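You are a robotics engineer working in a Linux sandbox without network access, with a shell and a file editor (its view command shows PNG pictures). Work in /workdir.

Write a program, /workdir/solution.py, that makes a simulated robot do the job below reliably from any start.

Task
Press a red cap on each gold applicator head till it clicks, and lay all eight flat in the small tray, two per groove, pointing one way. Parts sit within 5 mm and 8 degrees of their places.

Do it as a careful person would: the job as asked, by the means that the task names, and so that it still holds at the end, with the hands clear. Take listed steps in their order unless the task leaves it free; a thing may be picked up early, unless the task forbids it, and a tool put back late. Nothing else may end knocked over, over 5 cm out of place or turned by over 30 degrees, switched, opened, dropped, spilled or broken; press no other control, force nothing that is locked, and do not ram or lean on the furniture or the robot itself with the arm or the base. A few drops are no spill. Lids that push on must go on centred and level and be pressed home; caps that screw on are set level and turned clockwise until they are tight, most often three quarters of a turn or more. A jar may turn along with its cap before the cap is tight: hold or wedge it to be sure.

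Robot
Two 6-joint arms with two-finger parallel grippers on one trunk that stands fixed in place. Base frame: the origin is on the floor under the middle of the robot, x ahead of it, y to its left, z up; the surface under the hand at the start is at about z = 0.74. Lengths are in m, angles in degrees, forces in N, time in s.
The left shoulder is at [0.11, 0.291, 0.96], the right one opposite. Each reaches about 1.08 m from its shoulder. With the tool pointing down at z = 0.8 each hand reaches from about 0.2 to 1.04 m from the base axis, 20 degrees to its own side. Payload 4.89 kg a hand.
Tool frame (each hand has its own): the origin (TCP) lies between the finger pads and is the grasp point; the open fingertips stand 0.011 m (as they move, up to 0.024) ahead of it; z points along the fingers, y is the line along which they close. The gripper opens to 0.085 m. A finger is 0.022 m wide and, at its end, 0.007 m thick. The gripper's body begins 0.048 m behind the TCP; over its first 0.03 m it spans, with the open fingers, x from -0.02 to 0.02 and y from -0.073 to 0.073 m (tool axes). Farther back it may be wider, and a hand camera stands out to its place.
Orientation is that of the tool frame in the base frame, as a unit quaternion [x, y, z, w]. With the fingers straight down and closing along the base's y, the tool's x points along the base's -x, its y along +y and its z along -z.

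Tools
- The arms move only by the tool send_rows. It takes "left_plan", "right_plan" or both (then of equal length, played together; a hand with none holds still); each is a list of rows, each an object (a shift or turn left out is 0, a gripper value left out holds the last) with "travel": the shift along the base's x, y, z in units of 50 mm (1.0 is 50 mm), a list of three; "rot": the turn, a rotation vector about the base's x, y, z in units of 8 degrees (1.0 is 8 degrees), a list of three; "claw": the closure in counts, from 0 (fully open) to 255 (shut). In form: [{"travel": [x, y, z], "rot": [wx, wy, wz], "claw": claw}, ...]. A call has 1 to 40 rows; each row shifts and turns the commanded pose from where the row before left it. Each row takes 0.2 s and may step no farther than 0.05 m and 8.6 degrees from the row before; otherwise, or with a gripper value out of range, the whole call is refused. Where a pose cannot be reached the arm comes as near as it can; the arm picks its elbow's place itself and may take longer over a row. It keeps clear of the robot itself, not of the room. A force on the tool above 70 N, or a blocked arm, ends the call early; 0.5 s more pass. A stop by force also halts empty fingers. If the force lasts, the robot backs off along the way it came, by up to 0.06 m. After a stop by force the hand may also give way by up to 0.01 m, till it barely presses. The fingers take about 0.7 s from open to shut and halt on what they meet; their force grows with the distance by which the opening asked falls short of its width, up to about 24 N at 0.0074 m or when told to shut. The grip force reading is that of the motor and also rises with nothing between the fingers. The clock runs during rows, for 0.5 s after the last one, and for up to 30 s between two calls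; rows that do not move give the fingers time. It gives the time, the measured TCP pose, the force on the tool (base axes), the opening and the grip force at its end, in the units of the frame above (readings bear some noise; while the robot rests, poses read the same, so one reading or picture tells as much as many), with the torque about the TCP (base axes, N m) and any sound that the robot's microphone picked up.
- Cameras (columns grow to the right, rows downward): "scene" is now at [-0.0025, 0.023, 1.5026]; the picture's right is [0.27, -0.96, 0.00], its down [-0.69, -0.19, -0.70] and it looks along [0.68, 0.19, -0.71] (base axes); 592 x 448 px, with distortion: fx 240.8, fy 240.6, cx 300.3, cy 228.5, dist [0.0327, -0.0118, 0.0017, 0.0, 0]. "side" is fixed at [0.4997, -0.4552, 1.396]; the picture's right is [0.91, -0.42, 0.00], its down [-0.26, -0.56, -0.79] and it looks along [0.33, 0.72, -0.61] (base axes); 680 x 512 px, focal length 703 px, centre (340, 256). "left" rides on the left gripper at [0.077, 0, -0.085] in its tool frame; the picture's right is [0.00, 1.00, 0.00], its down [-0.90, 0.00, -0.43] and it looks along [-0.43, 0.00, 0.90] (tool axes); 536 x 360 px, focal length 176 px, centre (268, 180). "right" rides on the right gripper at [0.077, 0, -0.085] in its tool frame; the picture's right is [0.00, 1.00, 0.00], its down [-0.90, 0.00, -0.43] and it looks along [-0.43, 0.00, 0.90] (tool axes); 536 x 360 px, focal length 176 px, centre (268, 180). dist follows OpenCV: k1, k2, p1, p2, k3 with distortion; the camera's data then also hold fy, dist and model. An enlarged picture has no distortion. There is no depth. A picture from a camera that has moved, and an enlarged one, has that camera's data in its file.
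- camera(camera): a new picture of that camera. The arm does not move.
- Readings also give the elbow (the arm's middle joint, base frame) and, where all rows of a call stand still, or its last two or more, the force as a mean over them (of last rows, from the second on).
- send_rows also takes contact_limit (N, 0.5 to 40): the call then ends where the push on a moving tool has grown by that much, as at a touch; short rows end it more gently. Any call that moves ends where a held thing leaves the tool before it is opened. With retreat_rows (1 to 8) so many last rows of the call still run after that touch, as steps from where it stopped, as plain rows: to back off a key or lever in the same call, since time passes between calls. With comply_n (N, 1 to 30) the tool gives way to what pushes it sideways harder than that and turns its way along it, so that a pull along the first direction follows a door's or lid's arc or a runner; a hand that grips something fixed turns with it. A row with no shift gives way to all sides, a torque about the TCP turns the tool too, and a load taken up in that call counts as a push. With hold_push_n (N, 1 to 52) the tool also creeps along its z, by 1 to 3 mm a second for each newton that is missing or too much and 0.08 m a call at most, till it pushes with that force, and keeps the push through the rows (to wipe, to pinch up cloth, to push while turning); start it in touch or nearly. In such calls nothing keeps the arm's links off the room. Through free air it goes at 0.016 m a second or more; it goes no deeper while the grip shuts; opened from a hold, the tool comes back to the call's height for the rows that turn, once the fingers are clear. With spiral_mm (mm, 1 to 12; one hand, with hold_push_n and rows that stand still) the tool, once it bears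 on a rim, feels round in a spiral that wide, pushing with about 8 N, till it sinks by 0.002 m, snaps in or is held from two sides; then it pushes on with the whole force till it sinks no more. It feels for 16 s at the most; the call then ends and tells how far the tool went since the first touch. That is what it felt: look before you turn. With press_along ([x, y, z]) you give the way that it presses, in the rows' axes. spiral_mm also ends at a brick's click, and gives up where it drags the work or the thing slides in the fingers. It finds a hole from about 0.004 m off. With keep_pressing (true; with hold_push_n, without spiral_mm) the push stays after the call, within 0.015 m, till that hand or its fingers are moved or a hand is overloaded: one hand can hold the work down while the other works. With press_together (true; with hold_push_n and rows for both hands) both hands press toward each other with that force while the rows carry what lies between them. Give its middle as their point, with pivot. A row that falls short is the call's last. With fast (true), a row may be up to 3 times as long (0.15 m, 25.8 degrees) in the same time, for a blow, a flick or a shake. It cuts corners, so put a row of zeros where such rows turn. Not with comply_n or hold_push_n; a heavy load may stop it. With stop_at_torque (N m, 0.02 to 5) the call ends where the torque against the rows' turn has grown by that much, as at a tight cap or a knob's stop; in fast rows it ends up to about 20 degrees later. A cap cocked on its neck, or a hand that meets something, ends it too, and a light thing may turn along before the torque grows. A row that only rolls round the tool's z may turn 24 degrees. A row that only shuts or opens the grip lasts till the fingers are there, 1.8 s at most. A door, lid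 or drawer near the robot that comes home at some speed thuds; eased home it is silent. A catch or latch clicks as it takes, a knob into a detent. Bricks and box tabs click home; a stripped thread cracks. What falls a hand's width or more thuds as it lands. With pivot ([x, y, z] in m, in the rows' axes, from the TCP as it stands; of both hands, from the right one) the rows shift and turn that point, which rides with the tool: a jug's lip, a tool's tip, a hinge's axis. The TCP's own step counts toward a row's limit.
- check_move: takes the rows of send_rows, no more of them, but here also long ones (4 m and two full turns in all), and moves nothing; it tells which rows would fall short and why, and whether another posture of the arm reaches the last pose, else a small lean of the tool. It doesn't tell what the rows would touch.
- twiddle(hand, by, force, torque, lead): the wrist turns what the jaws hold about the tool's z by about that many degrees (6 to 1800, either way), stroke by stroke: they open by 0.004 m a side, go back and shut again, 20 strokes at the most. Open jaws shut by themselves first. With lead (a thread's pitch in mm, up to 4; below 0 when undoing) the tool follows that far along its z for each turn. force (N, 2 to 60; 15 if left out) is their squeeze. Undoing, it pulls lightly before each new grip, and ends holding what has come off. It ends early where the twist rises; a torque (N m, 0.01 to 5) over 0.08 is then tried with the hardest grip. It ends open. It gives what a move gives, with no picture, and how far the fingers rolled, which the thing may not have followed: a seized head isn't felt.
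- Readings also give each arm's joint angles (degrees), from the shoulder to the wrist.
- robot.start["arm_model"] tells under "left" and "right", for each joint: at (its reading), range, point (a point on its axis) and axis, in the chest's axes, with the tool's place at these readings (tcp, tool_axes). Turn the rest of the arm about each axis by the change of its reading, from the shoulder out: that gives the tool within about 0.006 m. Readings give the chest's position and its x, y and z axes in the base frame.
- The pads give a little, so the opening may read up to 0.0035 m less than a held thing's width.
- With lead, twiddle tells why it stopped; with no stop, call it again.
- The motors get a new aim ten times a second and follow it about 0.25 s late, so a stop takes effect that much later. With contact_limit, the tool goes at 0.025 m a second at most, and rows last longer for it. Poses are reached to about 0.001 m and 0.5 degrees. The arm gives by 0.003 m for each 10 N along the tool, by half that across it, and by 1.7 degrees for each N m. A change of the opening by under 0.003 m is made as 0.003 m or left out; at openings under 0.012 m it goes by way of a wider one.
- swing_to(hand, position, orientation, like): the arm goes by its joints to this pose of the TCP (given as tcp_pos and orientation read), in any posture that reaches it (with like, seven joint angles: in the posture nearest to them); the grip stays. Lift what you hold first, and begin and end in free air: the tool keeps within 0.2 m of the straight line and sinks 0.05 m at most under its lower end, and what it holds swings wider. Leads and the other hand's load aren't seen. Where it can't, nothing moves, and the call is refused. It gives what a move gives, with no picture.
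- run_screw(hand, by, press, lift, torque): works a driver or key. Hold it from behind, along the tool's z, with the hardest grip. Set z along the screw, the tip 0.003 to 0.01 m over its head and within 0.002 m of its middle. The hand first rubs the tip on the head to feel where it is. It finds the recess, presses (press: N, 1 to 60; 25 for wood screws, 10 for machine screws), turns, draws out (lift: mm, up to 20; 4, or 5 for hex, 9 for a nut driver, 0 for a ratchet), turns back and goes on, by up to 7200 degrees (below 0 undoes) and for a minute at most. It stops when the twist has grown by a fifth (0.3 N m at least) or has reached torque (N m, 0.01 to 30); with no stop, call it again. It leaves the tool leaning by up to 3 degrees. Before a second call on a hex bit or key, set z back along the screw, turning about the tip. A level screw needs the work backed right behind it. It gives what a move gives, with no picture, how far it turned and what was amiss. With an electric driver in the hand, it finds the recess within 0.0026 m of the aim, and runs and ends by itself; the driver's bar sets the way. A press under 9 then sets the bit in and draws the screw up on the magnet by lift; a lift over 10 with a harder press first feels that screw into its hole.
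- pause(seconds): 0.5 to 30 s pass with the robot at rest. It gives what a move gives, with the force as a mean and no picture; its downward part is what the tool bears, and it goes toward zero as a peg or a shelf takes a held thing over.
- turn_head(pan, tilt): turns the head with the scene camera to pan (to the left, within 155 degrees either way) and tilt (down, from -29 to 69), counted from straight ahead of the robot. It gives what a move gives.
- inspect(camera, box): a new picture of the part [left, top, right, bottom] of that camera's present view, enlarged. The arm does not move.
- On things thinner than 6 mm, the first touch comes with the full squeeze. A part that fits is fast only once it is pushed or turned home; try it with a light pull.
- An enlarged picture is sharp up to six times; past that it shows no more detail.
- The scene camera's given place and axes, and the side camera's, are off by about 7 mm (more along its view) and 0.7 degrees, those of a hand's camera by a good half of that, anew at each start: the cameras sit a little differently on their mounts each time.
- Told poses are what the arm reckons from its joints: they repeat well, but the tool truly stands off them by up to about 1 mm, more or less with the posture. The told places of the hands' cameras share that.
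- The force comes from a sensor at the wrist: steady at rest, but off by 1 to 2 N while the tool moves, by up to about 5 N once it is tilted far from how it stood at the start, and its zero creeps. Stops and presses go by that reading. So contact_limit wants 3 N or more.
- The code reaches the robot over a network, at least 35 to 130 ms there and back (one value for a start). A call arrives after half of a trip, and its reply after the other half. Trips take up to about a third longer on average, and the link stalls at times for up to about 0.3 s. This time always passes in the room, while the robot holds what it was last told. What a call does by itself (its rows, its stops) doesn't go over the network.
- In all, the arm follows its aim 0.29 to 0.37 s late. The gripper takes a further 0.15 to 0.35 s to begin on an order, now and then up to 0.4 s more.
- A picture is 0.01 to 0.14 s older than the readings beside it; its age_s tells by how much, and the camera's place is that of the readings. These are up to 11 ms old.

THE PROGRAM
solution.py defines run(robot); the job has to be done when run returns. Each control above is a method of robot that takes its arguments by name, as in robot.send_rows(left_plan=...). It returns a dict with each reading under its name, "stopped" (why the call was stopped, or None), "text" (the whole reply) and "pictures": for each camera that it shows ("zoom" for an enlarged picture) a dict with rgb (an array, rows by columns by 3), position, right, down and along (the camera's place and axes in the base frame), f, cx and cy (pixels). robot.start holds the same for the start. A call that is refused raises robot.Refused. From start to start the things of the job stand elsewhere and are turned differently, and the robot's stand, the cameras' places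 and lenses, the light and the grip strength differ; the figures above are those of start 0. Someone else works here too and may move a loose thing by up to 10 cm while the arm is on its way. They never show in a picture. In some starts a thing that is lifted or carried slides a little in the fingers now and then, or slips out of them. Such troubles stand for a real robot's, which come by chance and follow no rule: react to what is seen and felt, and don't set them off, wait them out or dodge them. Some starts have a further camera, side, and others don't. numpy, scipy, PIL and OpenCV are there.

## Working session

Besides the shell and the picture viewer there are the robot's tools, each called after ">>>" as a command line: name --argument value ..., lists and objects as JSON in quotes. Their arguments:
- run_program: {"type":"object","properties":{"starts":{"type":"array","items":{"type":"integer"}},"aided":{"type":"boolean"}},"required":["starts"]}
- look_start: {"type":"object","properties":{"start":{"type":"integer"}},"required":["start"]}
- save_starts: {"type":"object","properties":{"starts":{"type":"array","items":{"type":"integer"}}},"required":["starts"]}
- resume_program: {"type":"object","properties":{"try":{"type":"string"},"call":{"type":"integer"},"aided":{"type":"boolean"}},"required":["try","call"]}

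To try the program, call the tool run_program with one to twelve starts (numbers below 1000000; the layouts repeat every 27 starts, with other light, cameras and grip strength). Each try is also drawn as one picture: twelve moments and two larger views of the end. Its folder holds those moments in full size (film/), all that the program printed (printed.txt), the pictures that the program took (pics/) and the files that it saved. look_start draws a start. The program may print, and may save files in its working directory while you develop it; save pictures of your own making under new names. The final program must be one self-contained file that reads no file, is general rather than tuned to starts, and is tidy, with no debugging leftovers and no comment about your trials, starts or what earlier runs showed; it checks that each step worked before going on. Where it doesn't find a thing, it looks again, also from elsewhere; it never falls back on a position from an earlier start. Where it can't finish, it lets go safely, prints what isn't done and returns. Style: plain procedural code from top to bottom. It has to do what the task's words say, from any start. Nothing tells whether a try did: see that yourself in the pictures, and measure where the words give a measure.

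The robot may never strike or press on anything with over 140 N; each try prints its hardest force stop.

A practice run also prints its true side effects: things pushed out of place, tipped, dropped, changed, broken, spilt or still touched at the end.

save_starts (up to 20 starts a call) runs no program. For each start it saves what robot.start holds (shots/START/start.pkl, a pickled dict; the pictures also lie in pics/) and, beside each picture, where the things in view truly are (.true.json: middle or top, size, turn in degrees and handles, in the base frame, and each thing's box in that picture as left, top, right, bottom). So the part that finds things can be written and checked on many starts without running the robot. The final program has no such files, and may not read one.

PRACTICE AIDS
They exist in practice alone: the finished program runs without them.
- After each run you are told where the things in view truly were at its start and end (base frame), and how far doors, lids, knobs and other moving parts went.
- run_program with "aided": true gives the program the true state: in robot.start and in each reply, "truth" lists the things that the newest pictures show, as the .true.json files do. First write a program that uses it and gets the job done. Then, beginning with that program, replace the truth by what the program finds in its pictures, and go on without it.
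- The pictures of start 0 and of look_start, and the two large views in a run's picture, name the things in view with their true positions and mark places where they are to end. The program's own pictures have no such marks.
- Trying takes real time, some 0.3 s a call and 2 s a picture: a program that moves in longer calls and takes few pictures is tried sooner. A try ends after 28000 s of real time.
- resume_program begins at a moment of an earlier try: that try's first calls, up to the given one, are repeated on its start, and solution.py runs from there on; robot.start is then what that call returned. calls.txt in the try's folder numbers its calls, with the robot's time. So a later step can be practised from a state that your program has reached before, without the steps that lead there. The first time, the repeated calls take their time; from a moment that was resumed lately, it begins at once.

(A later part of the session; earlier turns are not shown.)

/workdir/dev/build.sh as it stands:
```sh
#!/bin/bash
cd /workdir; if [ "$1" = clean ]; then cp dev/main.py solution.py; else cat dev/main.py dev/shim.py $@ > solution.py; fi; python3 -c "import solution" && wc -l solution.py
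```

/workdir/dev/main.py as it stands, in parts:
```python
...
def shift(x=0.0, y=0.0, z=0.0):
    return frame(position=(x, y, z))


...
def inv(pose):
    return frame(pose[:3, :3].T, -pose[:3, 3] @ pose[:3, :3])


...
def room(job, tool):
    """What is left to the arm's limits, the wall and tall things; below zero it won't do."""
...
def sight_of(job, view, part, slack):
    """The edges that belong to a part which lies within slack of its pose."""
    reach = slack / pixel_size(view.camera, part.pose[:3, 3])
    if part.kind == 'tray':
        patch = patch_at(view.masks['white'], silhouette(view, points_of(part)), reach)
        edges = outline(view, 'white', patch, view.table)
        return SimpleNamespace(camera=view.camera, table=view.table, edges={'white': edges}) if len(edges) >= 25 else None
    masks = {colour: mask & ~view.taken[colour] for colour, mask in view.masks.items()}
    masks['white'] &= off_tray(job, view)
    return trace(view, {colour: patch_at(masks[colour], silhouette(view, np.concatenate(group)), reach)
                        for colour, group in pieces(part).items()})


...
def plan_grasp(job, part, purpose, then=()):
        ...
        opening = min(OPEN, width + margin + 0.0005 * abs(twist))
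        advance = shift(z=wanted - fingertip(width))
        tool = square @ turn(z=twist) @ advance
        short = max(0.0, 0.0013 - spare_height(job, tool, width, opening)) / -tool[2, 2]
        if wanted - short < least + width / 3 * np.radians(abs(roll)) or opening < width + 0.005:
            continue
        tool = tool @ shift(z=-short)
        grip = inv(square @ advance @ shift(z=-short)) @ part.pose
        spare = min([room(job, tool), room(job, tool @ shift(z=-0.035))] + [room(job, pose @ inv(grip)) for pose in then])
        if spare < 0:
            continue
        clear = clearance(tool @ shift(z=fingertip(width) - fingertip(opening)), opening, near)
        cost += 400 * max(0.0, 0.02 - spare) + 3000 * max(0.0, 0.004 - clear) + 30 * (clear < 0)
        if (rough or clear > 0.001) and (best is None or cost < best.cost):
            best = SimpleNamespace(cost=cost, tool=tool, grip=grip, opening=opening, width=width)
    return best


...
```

>>> run_program --starts '[530,531,532,533,534,535,536,537,538,539,541,542]' --aided true

```text
start 530: the program ran to its end; ended at 894 s after 441 calls; force stops 0; side effects: none; picture: runs/027_start530/film.png
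truly, at the start (base frame, m): small grooved tray middle [0.846, 0.18, 0.747], turned -90.0 degrees; gold applicator head middle [0.688, 0.347, 0.747], turned -93.0 degrees; gold applicator head middle [0.815, 0.053, 0.747], turned 10.0 degrees; gold applicator head middle [0.694, 0.071, 0.747], turned -118.0 degrees; gold applicator head middle [0.687, 0.157, 0.747], turned 100.0 degrees; gold applicator head middle [0.79, 0.324, 0.747], turned 134.0 degrees; gold applicator head middle [0.955, 0.017, 0.747], turned 98.0 degrees; gold applicator head middle [1.006, 0.176, 0.747], turned -64.0 degrees; gold applicator head middle [1.014, 0.325, 0.747], turned 111.0 degrees; red cap middle [0.927, 0.207, 0.752], turned 0.0 degrees; red cap middle [0.927, 0.153, 0.752], turned 0.0 degrees; red cap middle [0.873, 0.208, 0.752], turned 0.0 degrees; red cap middle [0.873, 0.15, 0.752], turned 0.0 degrees; red cap middle [0.819, 0.209, 0.752], turned 0.0 degrees; red cap middle [0.819, 0.152, 0.752], turned 0.0 degrees; red cap middle [0.765, 0.207, 0.752], turned 0.0 degrees
truly, at the end (base frame, m): small grooved tray middle [0.846, 0.179, 0.747], turned -90.0 degrees; gold applicator head middle [0.927, 0.156, 0.752], turned 0.0 degrees; gold applicator head middle [0.819, 0.208, 0.752], turned 0.0 degrees; gold applicator head middle [0.765, 0.208, 0.752], turned 0.0 degrees; gold applicator head middle [0.873, 0.155, 0.752], turned 0.0 degrees; gold applicator head middle [0.927, 0.209, 0.752], turned 0.0 degrees; gold applicator head middle [0.765, 0.154, 0.752], turned 0.0 degrees; gold applicator head middle [0.819, 0.155, 0.752], turned 0.0 degrees; gold applicator head middle [0.873, 0.21, 0.752], turned 0.0 degrees; red cap middle [0.927, 0.149, 0.752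], turned 0.0 degrees; red cap middle [0.927, 0.202, 0.752], turned 0.0 degrees; red cap middle [0.873, 0.148, 0.752], turned 0.0 degrees; red cap middle [0.873, 0.202, 0.752], turned 0.0 degrees; red cap middle [0.819, 0.148, 0.752], turned 0.0 degrees; red cap middle [0.819, 0.201, 0.752], turned 0.0 degrees; red cap middle [0.765, 0.147, 0.752], turned 0.0 degrees
Hitch: things in the tray have moved
Hitch: a pair is not where it was
Hitch: a head is not in its cap
Hitch: the part slipped out of the fingers
All eight heads are capped and lie in the tray.

start 531: the program ran to its end; ended at 1067 s after 508 calls; force stops 0; side effects: none; picture: runs/027_start531/film.png
truly, at the start (base frame, m): small grooved tray middle [0.755, 0.162, 0.747], turned -92.0 degrees; gold applicator head middle [0.909, 0.149, 0.747], turned 164.0 degrees; gold applicator head middle [0.686, 0.028, 0.747], turned 92.0 degrees; gold applicator head middle [0.752, 0.388, 0.747], turned 90.0 degrees; gold applicator head middle [0.62, 0.026, 0.747], turned 63.0 degrees; gold applicator head middle [0.825, 0.289, 0.747], turned 80.0 degrees; gold applicator head middle [0.828, 0.012, 0.747], turned -19.0 degrees; gold applicator head middle [0.754, 0.316, 0.747], turned -126.0 degrees; gold applicator head middle [0.751, 0.031, 0.747], turned -4.0 degrees; red cap middle [0.837, 0.186, 0.752], turned -2.0 degrees; red cap middle [0.835, 0.132, 0.752], turned -2.0 degrees; red cap middle [0.783, 0.189, 0.752], turned -2.0 degrees; red cap middle [0.781, 0.131, 0.752], turned -2.0 degrees; red cap middle [0.729, 0.191, 0.752], turned -2.0 degrees; red cap middle [0.727, 0.135, 0.752], turned -2.0 degrees; red cap middle [0.675, 0.191, 0.752], turned -2.0 degrees
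truly, at the end (base frame, m): small grooved tray middle [0.755, 0.159, 0.747], turned -93.0 degrees; gold applicator head middle [0.673, 0.14, 0.752], turned -3.0 degrees; gold applicator head middle [0.729, 0.191, 0.752], turned -3.0 degrees; gold applicator head middle [0.727, 0.139, 0.752], turned -3.0 degrees; gold applicator head middle [0.675, 0.193, 0.752], turned -3.0 degrees; gold applicator head middle [0.834, 0.132, 0.752], turned 177.0 degrees; gold applicator head middle [0.783, 0.188, 0.752], turned -3.0 degrees; gold applicator head middle [0.781, 0.137, 0.752], turned -3.0 degrees; gold applicator head middle [0.837, 0.185, 0.752], turned -3.0 degrees; red cap middle [0.834, 0.125, 0.752], turned -3.0 degrees; red cap middle [0.837, 0.178, 0.752], turned -3.0 degrees; red cap middle [0.78, 0.129, 0.752], turned -3.0 degrees; red cap middle [0.783, 0.181, 0.752], turned -3.0 degrees; red cap middle [0.726, 0.132, 0.752], turned -3.0 degrees; red cap middle [0.729, 0.184, 0.752], turned -3.0 degrees; red cap middle [0.672, 0.133, 0.752], turned -3.0 degrees
Hitch: the part slipped out of the fingers
Hitch: the part slipped out of the fingers
Hitch: a pair is not where it was
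Hitch: the part slipped out of the fingers
Hitch: the part slipped out of the fingers
All eight heads are capped and lie in the tray.

start 532: the program ran to its end; ended at 992 s after 518 calls; force stops 0; side effects: none; picture: runs/027_start532/film.png
truly, at the start (base frame, m): small grooved tray middle [0.755, 0.106, 0.747], turned -93.0 degrees; gold applicator head middle [0.861, 0.433, 0.747], turned 62.0 degrees; gold applicator head middle [0.769, -0.009, 0.747], turned -79.0 degrees; gold applicator head middle [0.947, 0.204, 0.747], turned -152.0 degrees; gold applicator head middle [0.781, -0.135, 0.747], turned -161.0 degrees; gold applicator head middle [0.82, 0.248, 0.747], turned -27.0 degrees; gold applicator head middle [0.679, 0.263, 0.747], turned 141.0 degrees; gold applicator head middle [0.937, 0.303, 0.747], turned 109.0 degrees; gold applicator head middle [0.866, -0.074, 0.747], turned -61.0 degrees; red cap middle [0.837, 0.129, 0.752], turned -3.0 degrees; red cap middle [0.835, 0.075, 0.752], turned -3.0 degrees; red cap middle [0.784, 0.132, 0.752], turned -3.0 degrees; red cap middle [0.781, 0.074, 0.752], turned -3.0 degrees; red cap middle [0.73, 0.135, 0.752], turned -3.0 degrees; red cap middle [0.727, 0.079, 0.752], turned -3.0 degrees; red cap middle [0.676, 0.136, 0.752], turned -3.0 degrees
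truly, at the end (base frame, m): small grooved tray middle [0.755, 0.102, 0.747], turned -93.0 degrees; gold applicator head middle [0.673, 0.083, 0.752], turned -3.0 degrees; gold applicator head middle [0.838, 0.128, 0.752], turned -3.0 degrees; gold applicator head middle [0.727, 0.08, 0.752], turned -3.0 degrees; gold applicator head middle [0.784, 0.13, 0.752], turned 177.0 degrees; gold applicator head middle [0.781, 0.076, 0.752], turned -3.0 degrees; gold applicator head middle [0.835, 0.074, 0.752], turned 177.0 degrees; gold applicator head middle [0.676, 0.135, 0.752], turned -3.0 degrees; gold applicator head middle [0.73, 0.132, 0.752], turned -3.0 degrees; red cap middle [0.835, 0.066, 0.752], turned 177.0 degrees; red cap middle [0.837, 0.121, 0.752], turned -3.0 degrees; red cap middle [0.781, 0.069, 0.752], turned -3.0 degrees; red cap middle [0.783, 0.123, 0.752], turned -3.0 degrees; red cap middle [0.727, 0.072, 0.752], turned -3.0 degrees; red cap middle [0.73, 0.125, 0.752], turned -3.0 degrees; red cap middle [0.673, 0.076, 0.752], turned -3.0 degrees
Hitch: the part slipped out of the fingers
Hitch: the part slipped out of the fingers
Hitch: a pair is not where it was
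Hitch: the part slipped out of the fingers
Hitch: the part slipped out of the fingers
Hitch: moving things aside has not helped
All eight heads are capped and lie in the tray.

start 533: the program ran to its end; ended at 964 s after 477 calls; force stops 0; side effects: none; picture: runs/027_start533/film.png
truly, at the start (base frame, m): small grooved tray middle [0.746, 0.18, 0.747], turned -90.0 degrees; gold applicator head middle [0.933, 0.424, 0.747], turned 154.0 degrees; gold applicator head middle [0.904, 0.067, 0.747], turned -98.0 degrees; gold applicator head middle [0.751, 0.035, 0.747], turned -43.0 degrees; gold applicator head middle [0.771, 0.29, 0.747], turned -17.0 degrees; gold applicator head middle [0.923, 0.243, 0.747], turned -111.0 degrees; gold applicator head middle [0.68, 0.34, 0.747], turned 114.0 degrees; gold applicator head middle [0.889, 0.35, 0.747], turned 8.0 degrees; gold applicator head middle [0.67, 0.001, 0.747], turned -17.0 degrees; red cap middle [0.827, 0.207, 0.752], turned 0.0 degrees; red cap middle [0.827, 0.153, 0.752], turned 0.0 degrees; red cap middle [0.773, 0.208, 0.752], turned 0.0 degrees; red cap middle [0.773, 0.15, 0.752], turned 0.0 degrees; red cap middle [0.719, 0.209, 0.752], turned 0.0 degrees; red cap middle [0.719, 0.152, 0.752], turned 0.0 degrees; red cap middle [0.665, 0.207, 0.752], turned 0.0 degrees
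truly, at the end (base frame, m): small grooved tray middle [0.746, 0.18, 0.747], turned -90.0 degrees; gold applicator head middle [0.665, 0.157, 0.752], turned 0.0 degrees; gold applicator head middle [0.773, 0.21, 0.752], turned 0.0 degrees; gold applicator head middle [0.827, 0.209, 0.752], turned -180.0 degrees; gold applicator head middle [0.773, 0.157, 0.752], turned 0.0 degrees; gold applicator head middle [0.665, 0.21, 0.752], turned 0.0 degrees; gold applicator head middle [0.719, 0.157, 0.752], turned 0.0 degrees; gold applicator head middle [0.827, 0.157, 0.752], turned 0.0 degrees; gold applicator head middle [0.719, 0.21, 0.752], turned 0.0 degrees; red cap middle [0.827, 0.15, 0.752], turned 0.0 degrees; red cap middle [0.827, 0.202, 0.752], turned 0.0 degrees; red cap middle [0.773, 0.15, 0.752], turned 0.0 degrees; red cap middle [0.773, 0.203, 0.752], turned 0.0 degrees; red cap middle [0.719, 0.149, 0.752], turned 0.0 degrees; red cap middle [0.719, 0.203, 0.752], turned 0.0 degrees; red cap middle [0.665, 0.15, 0.752], turned 0.0 degrees
Hitch: the part slipped out of the fingers
Hitch: the part slipped out of the fingers
Hitch: the part slipped out of the fingers
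Hitch: the part slipped out of the fingers
Hitch: the mouth of a cap does not show
All eight heads are capped and lie in the tray.

start 534: the program ran to its end; ended at 992 s after 508 calls; force stops 0; side effects: none; picture: runs/027_start534/film.png
truly, at the start (base frame, m): small grooved tray middle [0.707, 0.242, 0.747], turned -92.0 degrees; gold applicator head middle [0.744, 0.515, 0.747], turned 102.0 degrees; gold applicator head middle [0.819, 0.117, 0.747], turned -151.0 degrees; gold applicator head middle [0.649, 0.431, 0.747], turned 154.0 degrees; gold applicator head middle [0.61, -0.055, 0.747], turned 104.0 degrees; gold applicator head middle [0.686, 0.119, 0.747], turned 10.0 degrees; gold applicator head middle [0.722, 0.382, 0.747], turned -99.0 degrees; gold applicator head middle [0.901, 0.261, 0.747], turned -130.0 degrees; gold applicator head middle [0.747, 0.082, 0.747], turned -115.0 degrees; red cap middle [0.789, 0.267, 0.752], turned -2.0 degrees; red cap middle [0.787, 0.213, 0.752], turned -2.0 degrees; red cap middle [0.735, 0.269, 0.752], turned -2.0 degrees; red cap middle [0.733, 0.211, 0.752], turned -2.0 degrees; red cap middle [0.681, 0.271, 0.752], turned -2.0 degrees; red cap middle [0.679, 0.215, 0.752], turned -2.0 degrees; red cap middle [0.627, 0.271, 0.752], turned -2.0 degrees
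truly, at the end (base frame, m): small grooved tray middle [0.707, 0.244, 0.747], turned -92.0 degrees; gold applicator head middle [0.789, 0.271, 0.752], turned 178.0 degrees; gold applicator head middle [0.735, 0.274, 0.752], turned -2.0 degrees; gold applicator head middle [0.733, 0.22, 0.752], turned -2.0 degrees; gold applicator head middle [0.625, 0.223, 0.752], turned -2.0 degrees; gold applicator head middle [0.681, 0.275, 0.752], turned -2.0 degrees; gold applicator head middle [0.679, 0.222, 0.752], turned 178.0 degrees; gold applicator head middle [0.787, 0.218, 0.752], turned -2.0 degrees; gold applicator head middle [0.627, 0.276, 0.752], turned -2.0 degrees; red cap middle [0.787, 0.211, 0.752], turned -2.0 degrees; red cap middle [0.789, 0.264, 0.752], turned -2.0 degrees; red cap middle [0.733, 0.213, 0.752], turned -2.0 degrees; red cap middle [0.735, 0.266, 0.752], turned -2.0 degrees; red cap middle [0.679, 0.215, 0.752], turned -2.0 degrees; red cap middle [0.681, 0.268, 0.752], turned -2.0 degrees; red cap middle [0.625, 0.216, 0.752], turned -2.0 degrees
Hitch: the part slipped out of the fingers
Hitch: a head is not where it was
Hitch: the part slipped out of the fingers
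Hitch: the part slipped out of the fingers
Hitch: the tray is not where it was
Hitch: the part slipped out of the fingers
All eight heads are capped and lie in the tray.

start 535: the program ran to its end; ended at 1028 s after 495 calls; force stops 0; side effects: none; picture: runs/027_start535/film.png
truly, at the start (base frame, m): small grooved tray middle [0.446, 0.18, 0.747], turned -90.0 degrees; gold applicator head middle [0.428, 0.311, 0.747], turned 160.0 degrees; gold applicator head middle [0.62, 0.182, 0.747], turned -126.0 degrees; gold applicator head middle [0.525, 0.442, 0.747], turned 7.0 degrees; gold applicator head middle [0.452, 0.048, 0.747], turned 50.0 degrees; gold applicator head middle [0.304, 0.073, 0.747], turned -72.0 degrees; gold applicator head middle [0.597, 0.326, 0.747], turned 51.0 degrees; gold applicator head middle [0.422, 0.434, 0.747], turned -7.0 degrees; gold applicator head middle [0.455, -0.13, 0.747], turned 13.0 degrees; red cap middle [0.527, 0.207, 0.752], turned 0.0 degrees; red cap middle [0.527, 0.153, 0.752], turned 0.0 degrees; red cap middle [0.473, 0.208, 0.752], turned 0.0 degrees; red cap middle [0.473, 0.15, 0.752], turned 0.0 degrees; red cap middle [0.419, 0.209, 0.752], turned 0.0 degrees; red cap middle [0.419, 0.152, 0.752], turned 0.0 degrees; red cap middle [0.365, 0.207, 0.752], turned 0.0 degrees
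truly, at the end (base frame, m): small grooved tray middle [0.446, 0.184, 0.747], turned -89.0 degrees; gold applicator head middle [0.527, 0.162, 0.752], turned -179.0 degrees; gold applicator head middle [0.364, 0.212, 0.752], turned 1.0 degrees; gold applicator head middle [0.419, 0.16, 0.752], turned 1.0 degrees; gold applicator head middle [0.526, 0.214, 0.752], turned 1.0 degrees; gold applicator head middle [0.472, 0.214, 0.752], turned 1.0 degrees; gold applicator head middle [0.473, 0.164, 0.752], turned 1.0 degrees; gold applicator head middle [0.365, 0.159, 0.752], turned 1.0 degrees; gold applicator head middle [0.418, 0.212, 0.752], turned 1.0 degrees; red cap middle [0.527, 0.155, 0.752], turned 1.0 degrees; red cap middle [0.526, 0.207, 0.752], turned 1.0 degrees; red cap middle [0.473, 0.156, 0.752], turned 1.0 degrees; red cap middle [0.472, 0.207, 0.752], turned 1.0 degrees; red cap middle [0.419, 0.153, 0.752], turned 1.0 degrees; red cap middle [0.418, 0.205, 0.752], turned 1.0 degrees; red cap middle [0.365, 0.151, 0.752], turned 1.0 degrees
Hitch: the part slipped out of the fingers
Hitch: the part slipped out of the fingers
Hitch: the part slipped out of the fingers
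Hitch: the tray is not where it was
Hitch: the part slipped out of the fingers
All eight heads are capped and lie in the tray.

start 536: the program ran to its end; ended at 1085 s after 544 calls; force stops 0; side effects: none; picture: runs/027_start536/film.png
truly, at the start (base frame, m): small grooved tray middle [0.646, 0.23, 0.747], turned -90.0 degrees; gold applicator head middle [0.496, 0.329, 0.747], turned -94.0 degrees; gold applicator head middle [0.819, 0.225, 0.747], turned 89.0 degrees; gold applicator head middle [0.733, 0.468, 0.747], turned 108.0 degrees; gold applicator head middle [0.775, 0.108, 0.747], turned 104.0 degrees; gold applicator head middle [0.805, 0.333, 0.747], turned 101.0 degrees; gold applicator head middle [0.757, 0.39, 0.747], turned -108.0 degrees; gold applicator head middle [0.505, 0.389, 0.747], turned -3.0 degrees; gold applicator head middle [0.621, 0.016, 0.747], turned -19.0 degrees; red cap middle [0.727, 0.257, 0.752], turned 0.0 degrees; red cap middle [0.727, 0.203, 0.752], turned 0.0 degrees; red cap middle [0.673, 0.258, 0.752], turned 0.0 degrees; red cap middle [0.673, 0.2, 0.752], turned 0.0 degrees; red cap middle [0.619, 0.259, 0.752], turned 0.0 degrees; red cap middle [0.619, 0.202, 0.752], turned 0.0 degrees; red cap middle [0.565, 0.257, 0.752], turned 0.0 degrees
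truly, at the end (base frame, m): small grooved tray middle [0.646, 0.232, 0.747], turned -90.0 degrees; gold applicator head middle [0.565, 0.262, 0.752], turned -180.0 degrees; gold applicator head middle [0.619, 0.261, 0.752], turned 0.0 degrees; gold applicator head middle [0.673, 0.21, 0.752], turned 0.0 degrees; gold applicator head middle [0.727, 0.26, 0.752], turned 0.0 degrees; gold applicator head middle [0.565, 0.208, 0.752], turned 0.0 degrees; gold applicator head middle [0.727, 0.209, 0.752], turned 0.0 degrees; gold applicator head middle [0.619, 0.21, 0.752], turned 0.0 degrees; gold applicator head middle [0.673, 0.261, 0.752], turned -180.0 degrees; red cap middle [0.727, 0.201, 0.752], turned 0.0 degrees; red cap middle [0.727, 0.253, 0.752], turned 0.0 degrees; red cap middle [0.673, 0.203, 0.752], turned 0.0 degrees; red cap middle [0.673, 0.254, 0.752], turned -180.0 degrees; red cap middle [0.619, 0.203, 0.752], turned 0.0 degrees; red cap middle [0.619, 0.254, 0.752], turned 0.0 degrees; red cap middle [0.565, 0.201, 0.752], turned 0.0 degrees
Hitch: the part slipped out of the fingers
Hitch: the part slipped out of the fingers
Hitch: a pair is not where it was
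Hitch: a pair is not where it was
Hitch: the fingers met something on the way down
Hitch: the part slipped out of the fingers
Hitch: the part slipped out of the fingers
Hitch: the part slipped out of the fingers
All eight heads are capped and lie in the tray.

start 537: the program ran to its end; ended at 998 s after 471 calls; force stops 0; side effects: none; picture: runs/027_start537/film.png
truly, at the start (base frame, m): small grooved tray middle [0.746, 0.28, 0.747], turned -90.0 degrees; gold applicator head middle [0.897, 0.425, 0.747], turned -83.0 degrees; gold applicator head middle [0.618, 0.467, 0.747], turned 65.0 degrees; gold applicator head middle [0.731, 0.432, 0.747], turned 70.0 degrees; gold applicator head middle [0.65, 0.139, 0.747], turned -43.0 degrees; gold applicator head middle [0.59, 0.339, 0.747], turned 128.0 degrees; gold applicator head middle [0.854, 0.154, 0.747], turned 102.0 degrees; gold applicator head middle [0.832, 0.395, 0.747], turned -128.0 degrees; gold applicator head middle [0.746, 0.043, 0.747], turned -131.0 degrees; red cap middle [0.827, 0.307, 0.752], turned 0.0 degrees; red cap middle [0.827, 0.253, 0.752], turned 0.0 degrees; red cap middle [0.773, 0.308, 0.752], turned 0.0 degrees; red cap middle [0.773, 0.25, 0.752], turned 0.0 degrees; red cap middle [0.719, 0.309, 0.752], turned 0.0 degrees; red cap middle [0.719, 0.252, 0.752], turned 0.0 degrees; red cap middle [0.665, 0.307, 0.752], turned 0.0 degrees
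truly, at the end (base frame, m): small grooved tray middle [0.746, 0.28, 0.747], turned -90.0 degrees; gold applicator head middle [0.665, 0.256, 0.752], turned 0.0 degrees; gold applicator head middle [0.665, 0.309, 0.752], turned 0.0 degrees; gold applicator head middle [0.827, 0.255, 0.752], turned 0.0 degrees; gold applicator head middle [0.719, 0.308, 0.752], turned 0.0 degrees; gold applicator head middle [0.719, 0.256, 0.752], turned 180.0 degrees; gold applicator head middle [0.773, 0.309, 0.752], turned 0.0 degrees; gold applicator head middle [0.773, 0.256, 0.752], turned 0.0 degrees; gold applicator head middle [0.827, 0.309, 0.752], turned 0.0 degrees; red cap middle [0.827, 0.248, 0.752], turned 0.0 degrees; red cap middle [0.827, 0.302, 0.752], turned 0.0 degrees; red cap middle [0.773, 0.249, 0.752], turned 0.0 degrees; red cap middle [0.773, 0.302, 0.752], turned 0.0 degrees; red cap middle [0.719, 0.249, 0.752], turned 0.0 degrees; red cap middle [0.719, 0.301, 0.752], turned 0.0 degrees; red cap middle [0.665, 0.249, 0.752], turned 0.0 degrees
Hitch: a pair is not where it was
Hitch: the part slipped out of the fingers
Hitch: the part slipped out of the fingers
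Hitch: the part slipped out of the fingers
Hitch: the part slipped out of the fingers
All eight heads are capped and lie in the tray.

start 538: the program ran to its end; ended at 876 s after 432 calls; force stops 0; side effects: none; picture: runs/027_start538/film.png
truly, at the start (base frame, m): small grooved tray middle [0.746, 0.18, 0.747], turned -90.0 degrees; gold applicator head middle [0.587, 0.215, 0.747], turned 102.0 degrees; gold applicator head middle [0.6, 0.319, 0.747], turned -27.0 degrees; gold applicator head middle [0.811, 0.361, 0.747], turned -85.0 degrees; gold applicator head middle [0.692, 0.064, 0.747], turned 114.0 degrees; gold applicator head middle [0.73, 0.344, 0.747], turned 81.0 degrees; gold applicator head middle [0.638, -0.016, 0.747], turned 31.0 degrees; gold applicator head middle [0.935, 0.207, 0.747], turned 5.0 degrees; gold applicator head middle [0.821, 0.043, 0.747], turned -24.0 degrees; red cap middle [0.827, 0.207, 0.752], turned 0.0 degrees; red cap middle [0.827, 0.153, 0.752], turned 0.0 degrees; red cap middle [0.773, 0.208, 0.752], turned 0.0 degrees; red cap middle [0.773, 0.15, 0.752], turned 0.0 degrees; red cap middle [0.719, 0.209, 0.752], turned 0.0 degrees; red cap middle [0.719, 0.152, 0.752], turned 0.0 degrees; red cap middle [0.665, 0.207, 0.752], turned 0.0 degrees
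truly, at the end (base frame, m): small grooved tray middle [0.746, 0.182, 0.747], turned -90.0 degrees; gold applicator head middle [0.719, 0.158, 0.752], turned 0.0 degrees; gold applicator head middle [0.773, 0.158, 0.752], turned 0.0 degrees; gold applicator head middle [0.827, 0.212, 0.752], turned 0.0 degrees; gold applicator head middle [0.719, 0.211, 0.752], turned 0.0 degrees; gold applicator head middle [0.827, 0.158, 0.752], turned 0.0 degrees; gold applicator head middle [0.665, 0.211, 0.752], turned 0.0 degrees; gold applicator head middle [0.665, 0.158, 0.752], turned 0.0 degrees; gold applicator head middle [0.773, 0.212, 0.752], turned 0.0 degrees; red cap middle [0.827, 0.151, 0.752], turned 0.0 degrees; red cap middle [0.827, 0.205, 0.752], turned 0.0 degrees; red cap middle [0.773, 0.151, 0.752], turned 0.0 degrees; red cap middle [0.773, 0.205, 0.752], turned 0.0 degrees; red cap middle [0.719, 0.151, 0.752], turned 0.0 degrees; red cap middle [0.719, 0.204, 0.752], turned 0.0 degrees; red cap middle [0.665, 0.151, 0.752], turned 0.0 degrees
Hitch: a pair is not where it was
Hitch: the part slipped out of the fingers
Hitch: the part slipped out of the fingers
Hitch: the part slipped out of the fingers
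All eight heads are capped and lie in the tray.

start 539: the program ran to its end; ended at 1110 s after 522 calls; force stops 0; side effects: none; picture: runs/027_start539/film.png
truly, at the start (base frame, m): small grooved tray middle [0.81, 0.122, 0.747], turned -81.0 degrees; gold applicator head middle [0.693, 0.258, 0.747], turned -175.0 degrees; gold applicator head middle [0.655, 0.028, 0.747], turned 28.0 degrees; gold applicator head middle [0.809, 0.351, 0.747], turned -174.0 degrees; gold applicator head middle [0.743, -0.049, 0.747], turned -82.0 degrees; gold applicator head middle [0.753, 0.457, 0.747], turned 113.0 degrees; gold applicator head middle [0.879, -0.009, 0.747], turned 165.0 degrees; gold applicator head middle [0.931, 0.327, 0.747], turned -173.0 degrees; gold applicator head middle [0.891, -0.089, 0.747], turned 57.0 degrees; red cap middle [0.886, 0.162, 0.752], turned 9.0 degrees; red cap middle [0.894, 0.108, 0.752], turned 9.0 degrees; red cap middle [0.832, 0.154, 0.752], turned 9.0 degrees; red cap middle [0.841, 0.097, 0.752], turned 9.0 degrees; red cap middle [0.779, 0.146, 0.752], turned 9.0 degrees; red cap middle [0.787, 0.091, 0.752], turned 9.0 degrees; red cap middle [0.726, 0.136, 0.752], turned 9.0 degrees
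truly, at the end (base frame, m): small grooved tray middle [0.81, 0.119, 0.747], turned -81.0 degrees; gold applicator head middle [0.833, 0.151, 0.752], turned 9.0 degrees; gold applicator head middle [0.787, 0.093, 0.752], turned 9.0 degrees; gold applicator head middle [0.886, 0.161, 0.752], turned 9.0 degrees; gold applicator head middle [0.779, 0.143, 0.752], turned 9.0 degrees; gold applicator head middle [0.84, 0.1, 0.752], turned 9.0 degrees; gold applicator head middle [0.726, 0.136, 0.752], turned 9.0 degrees; gold applicator head middle [0.894, 0.11, 0.752], turned 9.0 degrees; gold applicator head middle [0.734, 0.084, 0.753], turned 9.0 degrees; red cap middle [0.895, 0.103, 0.752], turned 9.0 degrees; red cap middle [0.887, 0.154, 0.752], turned 9.0 degrees; red cap middle [0.841, 0.093, 0.752], turned 9.0 degrees; red cap middle [0.834, 0.144, 0.752], turned 9.0 degrees; red cap middle [0.788, 0.086, 0.752], turned 9.0 degrees; red cap middle [0.78, 0.136, 0.752], turned 9.0 degrees; red cap middle [0.735, 0.077, 0.753], turned 9.0 degrees
Hitch: the part slipped out of the fingers
Hitch: things in the tray have moved
Hitch: a head is not where it was
Hitch: the part slipped out of the fingers
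Hitch: the part slipped out of the fingers
Hitch: the part slipped out of the fingers
All eight heads are capped and lie in the tray.

start 541: the program ran to its end; ended at 870 s after 415 calls; force stops 0; side effects: none; picture: runs/027_start541/film.png
truly, at the start (base frame, m): small grooved tray middle [0.796, 0.13, 0.747], turned -90.0 degrees; gold applicator head middle [0.86, 0.276, 0.747], turned -42.0 degrees; gold applicator head middle [0.793, -0.028, 0.747], turned 170.0 degrees; gold applicator head middle [0.66, 0.001, 0.747], turned 161.0 degrees; gold applicator head middle [0.912, -0.115, 0.747], turned -130.0 degrees; gold applicator head middle [0.77, 0.399, 0.747], turned 35.0 degrees; gold applicator head middle [0.708, 0.278, 0.747], turned 93.0 degrees; gold applicator head middle [0.849, 0.373, 0.747], turned -17.0 degrees; gold applicator head middle [0.76, 0.255, 0.747], turned -92.0 degrees; red cap middle [0.877, 0.157, 0.752], turned 0.0 degrees; red cap middle [0.877, 0.103, 0.752], turned 0.0 degrees; red cap middle [0.823, 0.158, 0.752], turned 0.0 degrees; red cap middle [0.823, 0.1, 0.752], turned 0.0 degrees; red cap middle [0.769, 0.159, 0.752], turned 0.0 degrees; red cap middle [0.769, 0.102, 0.752], turned 0.0 degrees; red cap middle [0.715, 0.157, 0.752], turned 0.0 degrees
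truly, at the end (base frame, m): small grooved tray middle [0.796, 0.128, 0.747], turned -90.0 degrees; gold applicator head middle [0.823, 0.105, 0.752], turned 0.0 degrees; gold applicator head middle [0.877, 0.157, 0.753], turned 0.0 degrees; gold applicator head middle [0.823, 0.157, 0.752], turned 0.0 degrees; gold applicator head middle [0.769, 0.105, 0.752], turned 0.0 degrees; gold applicator head middle [0.715, 0.105, 0.752], turned 0.0 degrees; gold applicator head middle [0.716, 0.158, 0.753], turned 0.0 degrees; gold applicator head middle [0.769, 0.158, 0.752], turned 0.0 degrees; gold applicator head middle [0.877, 0.106, 0.752], turned 0.0 degrees; red cap middle [0.877, 0.099, 0.752], turned 0.0 degrees; red cap middle [0.877, 0.15, 0.753], turned 0.0 degrees; red cap middle [0.823, 0.098, 0.752], turned 0.0 degrees; red cap middle [0.823, 0.149, 0.752], turned 0.0 degrees; red cap middle [0.769, 0.151, 0.752], turned 0.0 degrees; red cap middle [0.769, 0.098, 0.752], turned 0.0 degrees; red cap middle [0.715, 0.098, 0.752], turned 0.0 degrees
Hitch: the part slipped out of the fingers
Hitch: the part slipped out of the fingers
Hitch: the part slipped out of the fingers
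All eight heads are capped and lie in the tray.

start 542: the program ran to its end; ended at 925 s after 459 calls; force stops 0; side effects: none; picture: runs/027_start542/film.png
truly, at the start (base frame, m): small grooved tray middle [0.45, 0.165, 0.747], turned -89.0 degrees; gold applicator head middle [0.59, 0.291, 0.747], turned 20.0 degrees; gold applicator head middle [0.611, 0.166, 0.747], turned -61.0 degrees; gold applicator head middle [0.568, 0.368, 0.747], turned 13.0 degrees; gold applicator head middle [0.317, -0.064, 0.747], turned 76.0 degrees; gold applicator head middle [0.321, 0.05, 0.747], turned 110.0 degrees; gold applicator head middle [0.346, 0.326, 0.747], turned -132.0 degrees; gold applicator head middle [0.457, 0.365, 0.747], turned 40.0 degrees; gold applicator head middle [0.572, -0.064, 0.747], turned -101.0 degrees; red cap middle [0.53, 0.195, 0.752], turned 1.0 degrees; red cap middle [0.532, 0.14, 0.752], turned 1.0 degrees; red cap middle [0.476, 0.193, 0.752], turned 1.0 degrees; red cap middle [0.478, 0.136, 0.752], turned 1.0 degrees; red cap middle [0.422, 0.193, 0.752], turned 1.0 degrees; red cap middle [0.424, 0.137, 0.752], turned 1.0 degrees; red cap middle [0.368, 0.19, 0.752], turned 1.0 degrees
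truly, at the end (base frame, m): small grooved tray middle [0.45, 0.169, 0.747], turned -89.0 degrees; gold applicator head middle [0.423, 0.145, 0.752], turned 1.0 degrees; gold applicator head middle [0.368, 0.197, 0.752], turned 1.0 degrees; gold applicator head middle [0.477, 0.147, 0.752], turned 1.0 degrees; gold applicator head middle [0.422, 0.198, 0.752], turned 1.0 degrees; gold applicator head middle [0.476, 0.199, 0.752], turned 1.0 degrees; gold applicator head middle [0.37, 0.144, 0.753], turned 1.0 degrees; gold applicator head middle [0.531, 0.148, 0.752], turned 1.0 degrees; gold applicator head middle [0.53, 0.199, 0.752], turned 1.0 degrees; red cap middle [0.531, 0.14, 0.752], turned 1.0 degrees; red cap middle [0.53, 0.192, 0.752], turned 1.0 degrees; red cap middle [0.477, 0.139, 0.752], turned 1.0 degrees; red cap middle [0.476, 0.192, 0.752], turned 1.0 degrees; red cap middle [0.423, 0.138, 0.752], turned 1.0 degrees; red cap middle [0.422, 0.191, 0.752], turned 1.0 degrees; red cap middle [0.37, 0.137, 0.753], turned 1.0 degrees
Hitch: the part slipped out of the fingers
Hitch: the part slipped out of the fingers
Hitch: the part slipped out of the fingers
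Hitch: the part slipped out of the fingers
All eight heads are capped and lie in the tray.
```

```bash
cd /workdir; bash dev/build.sh clean; cmp solution.py dev/main.py && echo same; python3 - <<'E'
import ast,re,builtins
src=open('/workdir/solution.py').read(); t=ast.parse(src)
names=[n.name for n in t.body if isinstance(n,ast.FunctionDef)]
for n in t.body:
    if isinstance(n,ast.Assign):
        for x in n.targets: names+=[e.id for e in ast.walk(x) if isinstance(e,ast.Name)]
    if isinstance(n,(ast.Import,ast.ImportFrom)): names+=[a.asname or a.name for a in n.names]
loads=[e.id for e in ast.walk(t) if isinstance(e,ast.Name) and isinstance(e.ctx,ast.Load)]
print('unused globals',[n for n in names if n not in loads])
print('duplicates',{n for n in names if names.count(n)>1})
for f in [n for n in ast.walk(t) if isinstance(n,ast.FunctionDef)]:
    st={e.id for e in ast.walk(f) if isinstance(e,ast.Name) and isinstance(e.ctx,ast.Store)}|{a.arg for a in f.args.args}
    ld={e.id for e in ast.walk(f) if isinstance(e,ast.Name) and isinstance(e.ctx,ast.Load)}
    if st-ld-{'_'}: print('unused local',f.name,st-ld-{'_'})
allst={e.id for e in ast.walk(t) if isinstance(e,ast.Name) and isinstance(e.ctx,ast.Store)}|{e.arg for e in ast.walk(t) if isinstance(e,ast.arg)}|{n.name for n in ast.walk(t) if isinstance(n,(ast.FunctionDef,ast.ExceptHandler))}
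print('undefined',{n for n in loads if n not in allst and n not in names and not hasattr(builtins,n)})
print('long',[(i+1,len(l)) for i,l in enumerate(src.split('\n')) if len(l)>120])
print([l.strip() for l in src.split('\n') if re.search(r'open\(|truth|pickle|imwrite|print\(',l)])
E
grep -n "#" solution.py | grep -v "# -----"; ls runs/027_start530 runs/012_* -d | head -3; ls runs/027_start530 | grep -v map
```

```text
1338 solution.py
same
unused globals ['run']
duplicates set()
undefined set()
long [(564, 122), (988, 122)]
["print('Hitch:', hitch)", "print('Hitch:', hitch)", "print('All eight heads are capped and lie in the tray.')", "print('Not done: %d of the %d capped heads are not in their places in the tray.' % (COUNT - done, COUNT))"]
32:# A failed check raises the first; a picture with no usable outline may raise the others.
226:    # The first part in a groove also has to leave room for the second.
579:                # The end of a cap that faces the camera may look dark or grey instead of red.
677:    # A glint may cut right across a part, so narrow pale stripes are bridged.
742:            # What was taken for a cap may be a pair whose collar was hidden.
1079:    # After each hitch things are laid another way round, so that it does not repeat itself.
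1317:                # A part that lies astray may hide others or shift them as it is lifted.
runs/012_start1001
runs/012_start108
runs/012_start113
calls.txt
film
film.png
log.txt
pics
printed.txt
rec.pkl
solution.py
```

```bash
cd /workdir; python3 - <<'E'
s=open('dev/main.py').read()
def rep(a,b):
    global s
    assert s.count(a)==1,(a,s.count(a))
    s=s.replace(a,b)
rep("""        return SimpleNamespace(camera=view.camera, table=view.table, edges={'white': edges}) if len(edges) >= 25 else None
""","""        sight = SimpleNamespace(camera=view.camera, table=view.table, edges={'white': edges})
        return sight if len(edges) >= 25 else None
""")
rep("""        spare = min([room(job, tool), room(job, tool @ shift(z=-0.035))] + [room(job, pose @ inv(grip)) for pose in then])
""","""        spare = min(room(job, pose) for pose in [tool, tool @ shift(z=-0.035)] + [goal @ inv(grip) for goal in then])
""")
open('dev/main.py','w').write(s)
E
bash dev/build.sh clean; awk 'length>120' solution.py; sed -n 1268,1339p solution.py; md5sum solution.py
```

```text
1339 solution.py
def placed_count(job):
    return sum(state_of(job, part) == 'placed' for part in job.parts)


def prepare(job):
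    """Find the tray and the room round it, feel the table and calibrate the camera."""
    job.parts, job.cast = [], None
    map_table(job, [seek_tray(job)])
    feel_table(job)
    calibrate(job)


def park_right_arm(robot):
    here = shift(*robot.start['right_tcp_pos'])
    robot.send_rows(right_plan=rows_between(here, shift(0.42, -0.5, max(1.1, here[2, 3])), 0.045))


def lift_clear(job):
    here = tool_pose(job)
    job.robot.send_rows(left_plan=rows_between(here, shift(z=max(0.0, job.table + 0.15 - here[2, 3])) @ here, 0.02))


def run(robot):
    start = robot.start
    job = SimpleNamespace(robot=robot, reading=start, table=0.74, mount=np.zeros(6), cast=None, tray=None,
                          parts=[], held=None, troubles=[], failed_grasps=[])
    job.shoulder = np.add(start['chest position'], start['arm_model']['left']['point'][0])
    job.lens = camera_of(start['pictures']['left'], job.mount)
    job.lens.pose = inv(tool_pose(job)) @ job.lens.pose
    park_right_arm(robot)

    prepared, surveyed, idle_surveys, shuffles, hitches = False, False, 0, 0, 0
    for _ in range(MAX_STEPS):
        step = None
        try:
            if not prepared:
                prepare(job)
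                prepared = True
            if not surveyed:
                survey(job, wide=idle_surveys > 1)
                surveyed = True
                if placed_count(job) == COUNT:
                    break
            step = next_step(job)
            if step is None:
                surveyed, idle_surveys = False, idle_surveys + 1
                if idle_surveys > 3:
                    break
            else:
                place = step[1].pose[:2, 3].copy()
                # A part that lies astray may hide others or shift them as it is lifted.
                surveyed = state_of(job, step[1]) != 'astray'
                step[0](job, *step[1:])
                shuffles = shuffles + 1 if step[0] is move_aside else 0
                if shuffles > 2:
                    shuffles = 0
                    raise RuntimeError('moving things aside has not helped')
        except (*HITCHES, robot.Refused) as hitch:
            print('Hitch:', hitch)
            surveyed, hitches = False, hitches + 1
            if step:
                job.troubles.append(place)
            free_hand(job)
            if hitches >= MAX_HITCHES:
                break

    lift_clear(job)
    done = placed_count(job)
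    if done == COUNT:
        print('All eight heads are capped and lie in the tray.')
    else:
        print('Not done: %d of the %d capped heads are not in their places in the tray.' % (COUNT - done, COUNT))
79ff3ed133bb5a4b6b43ab976f420c41  solution.py
```

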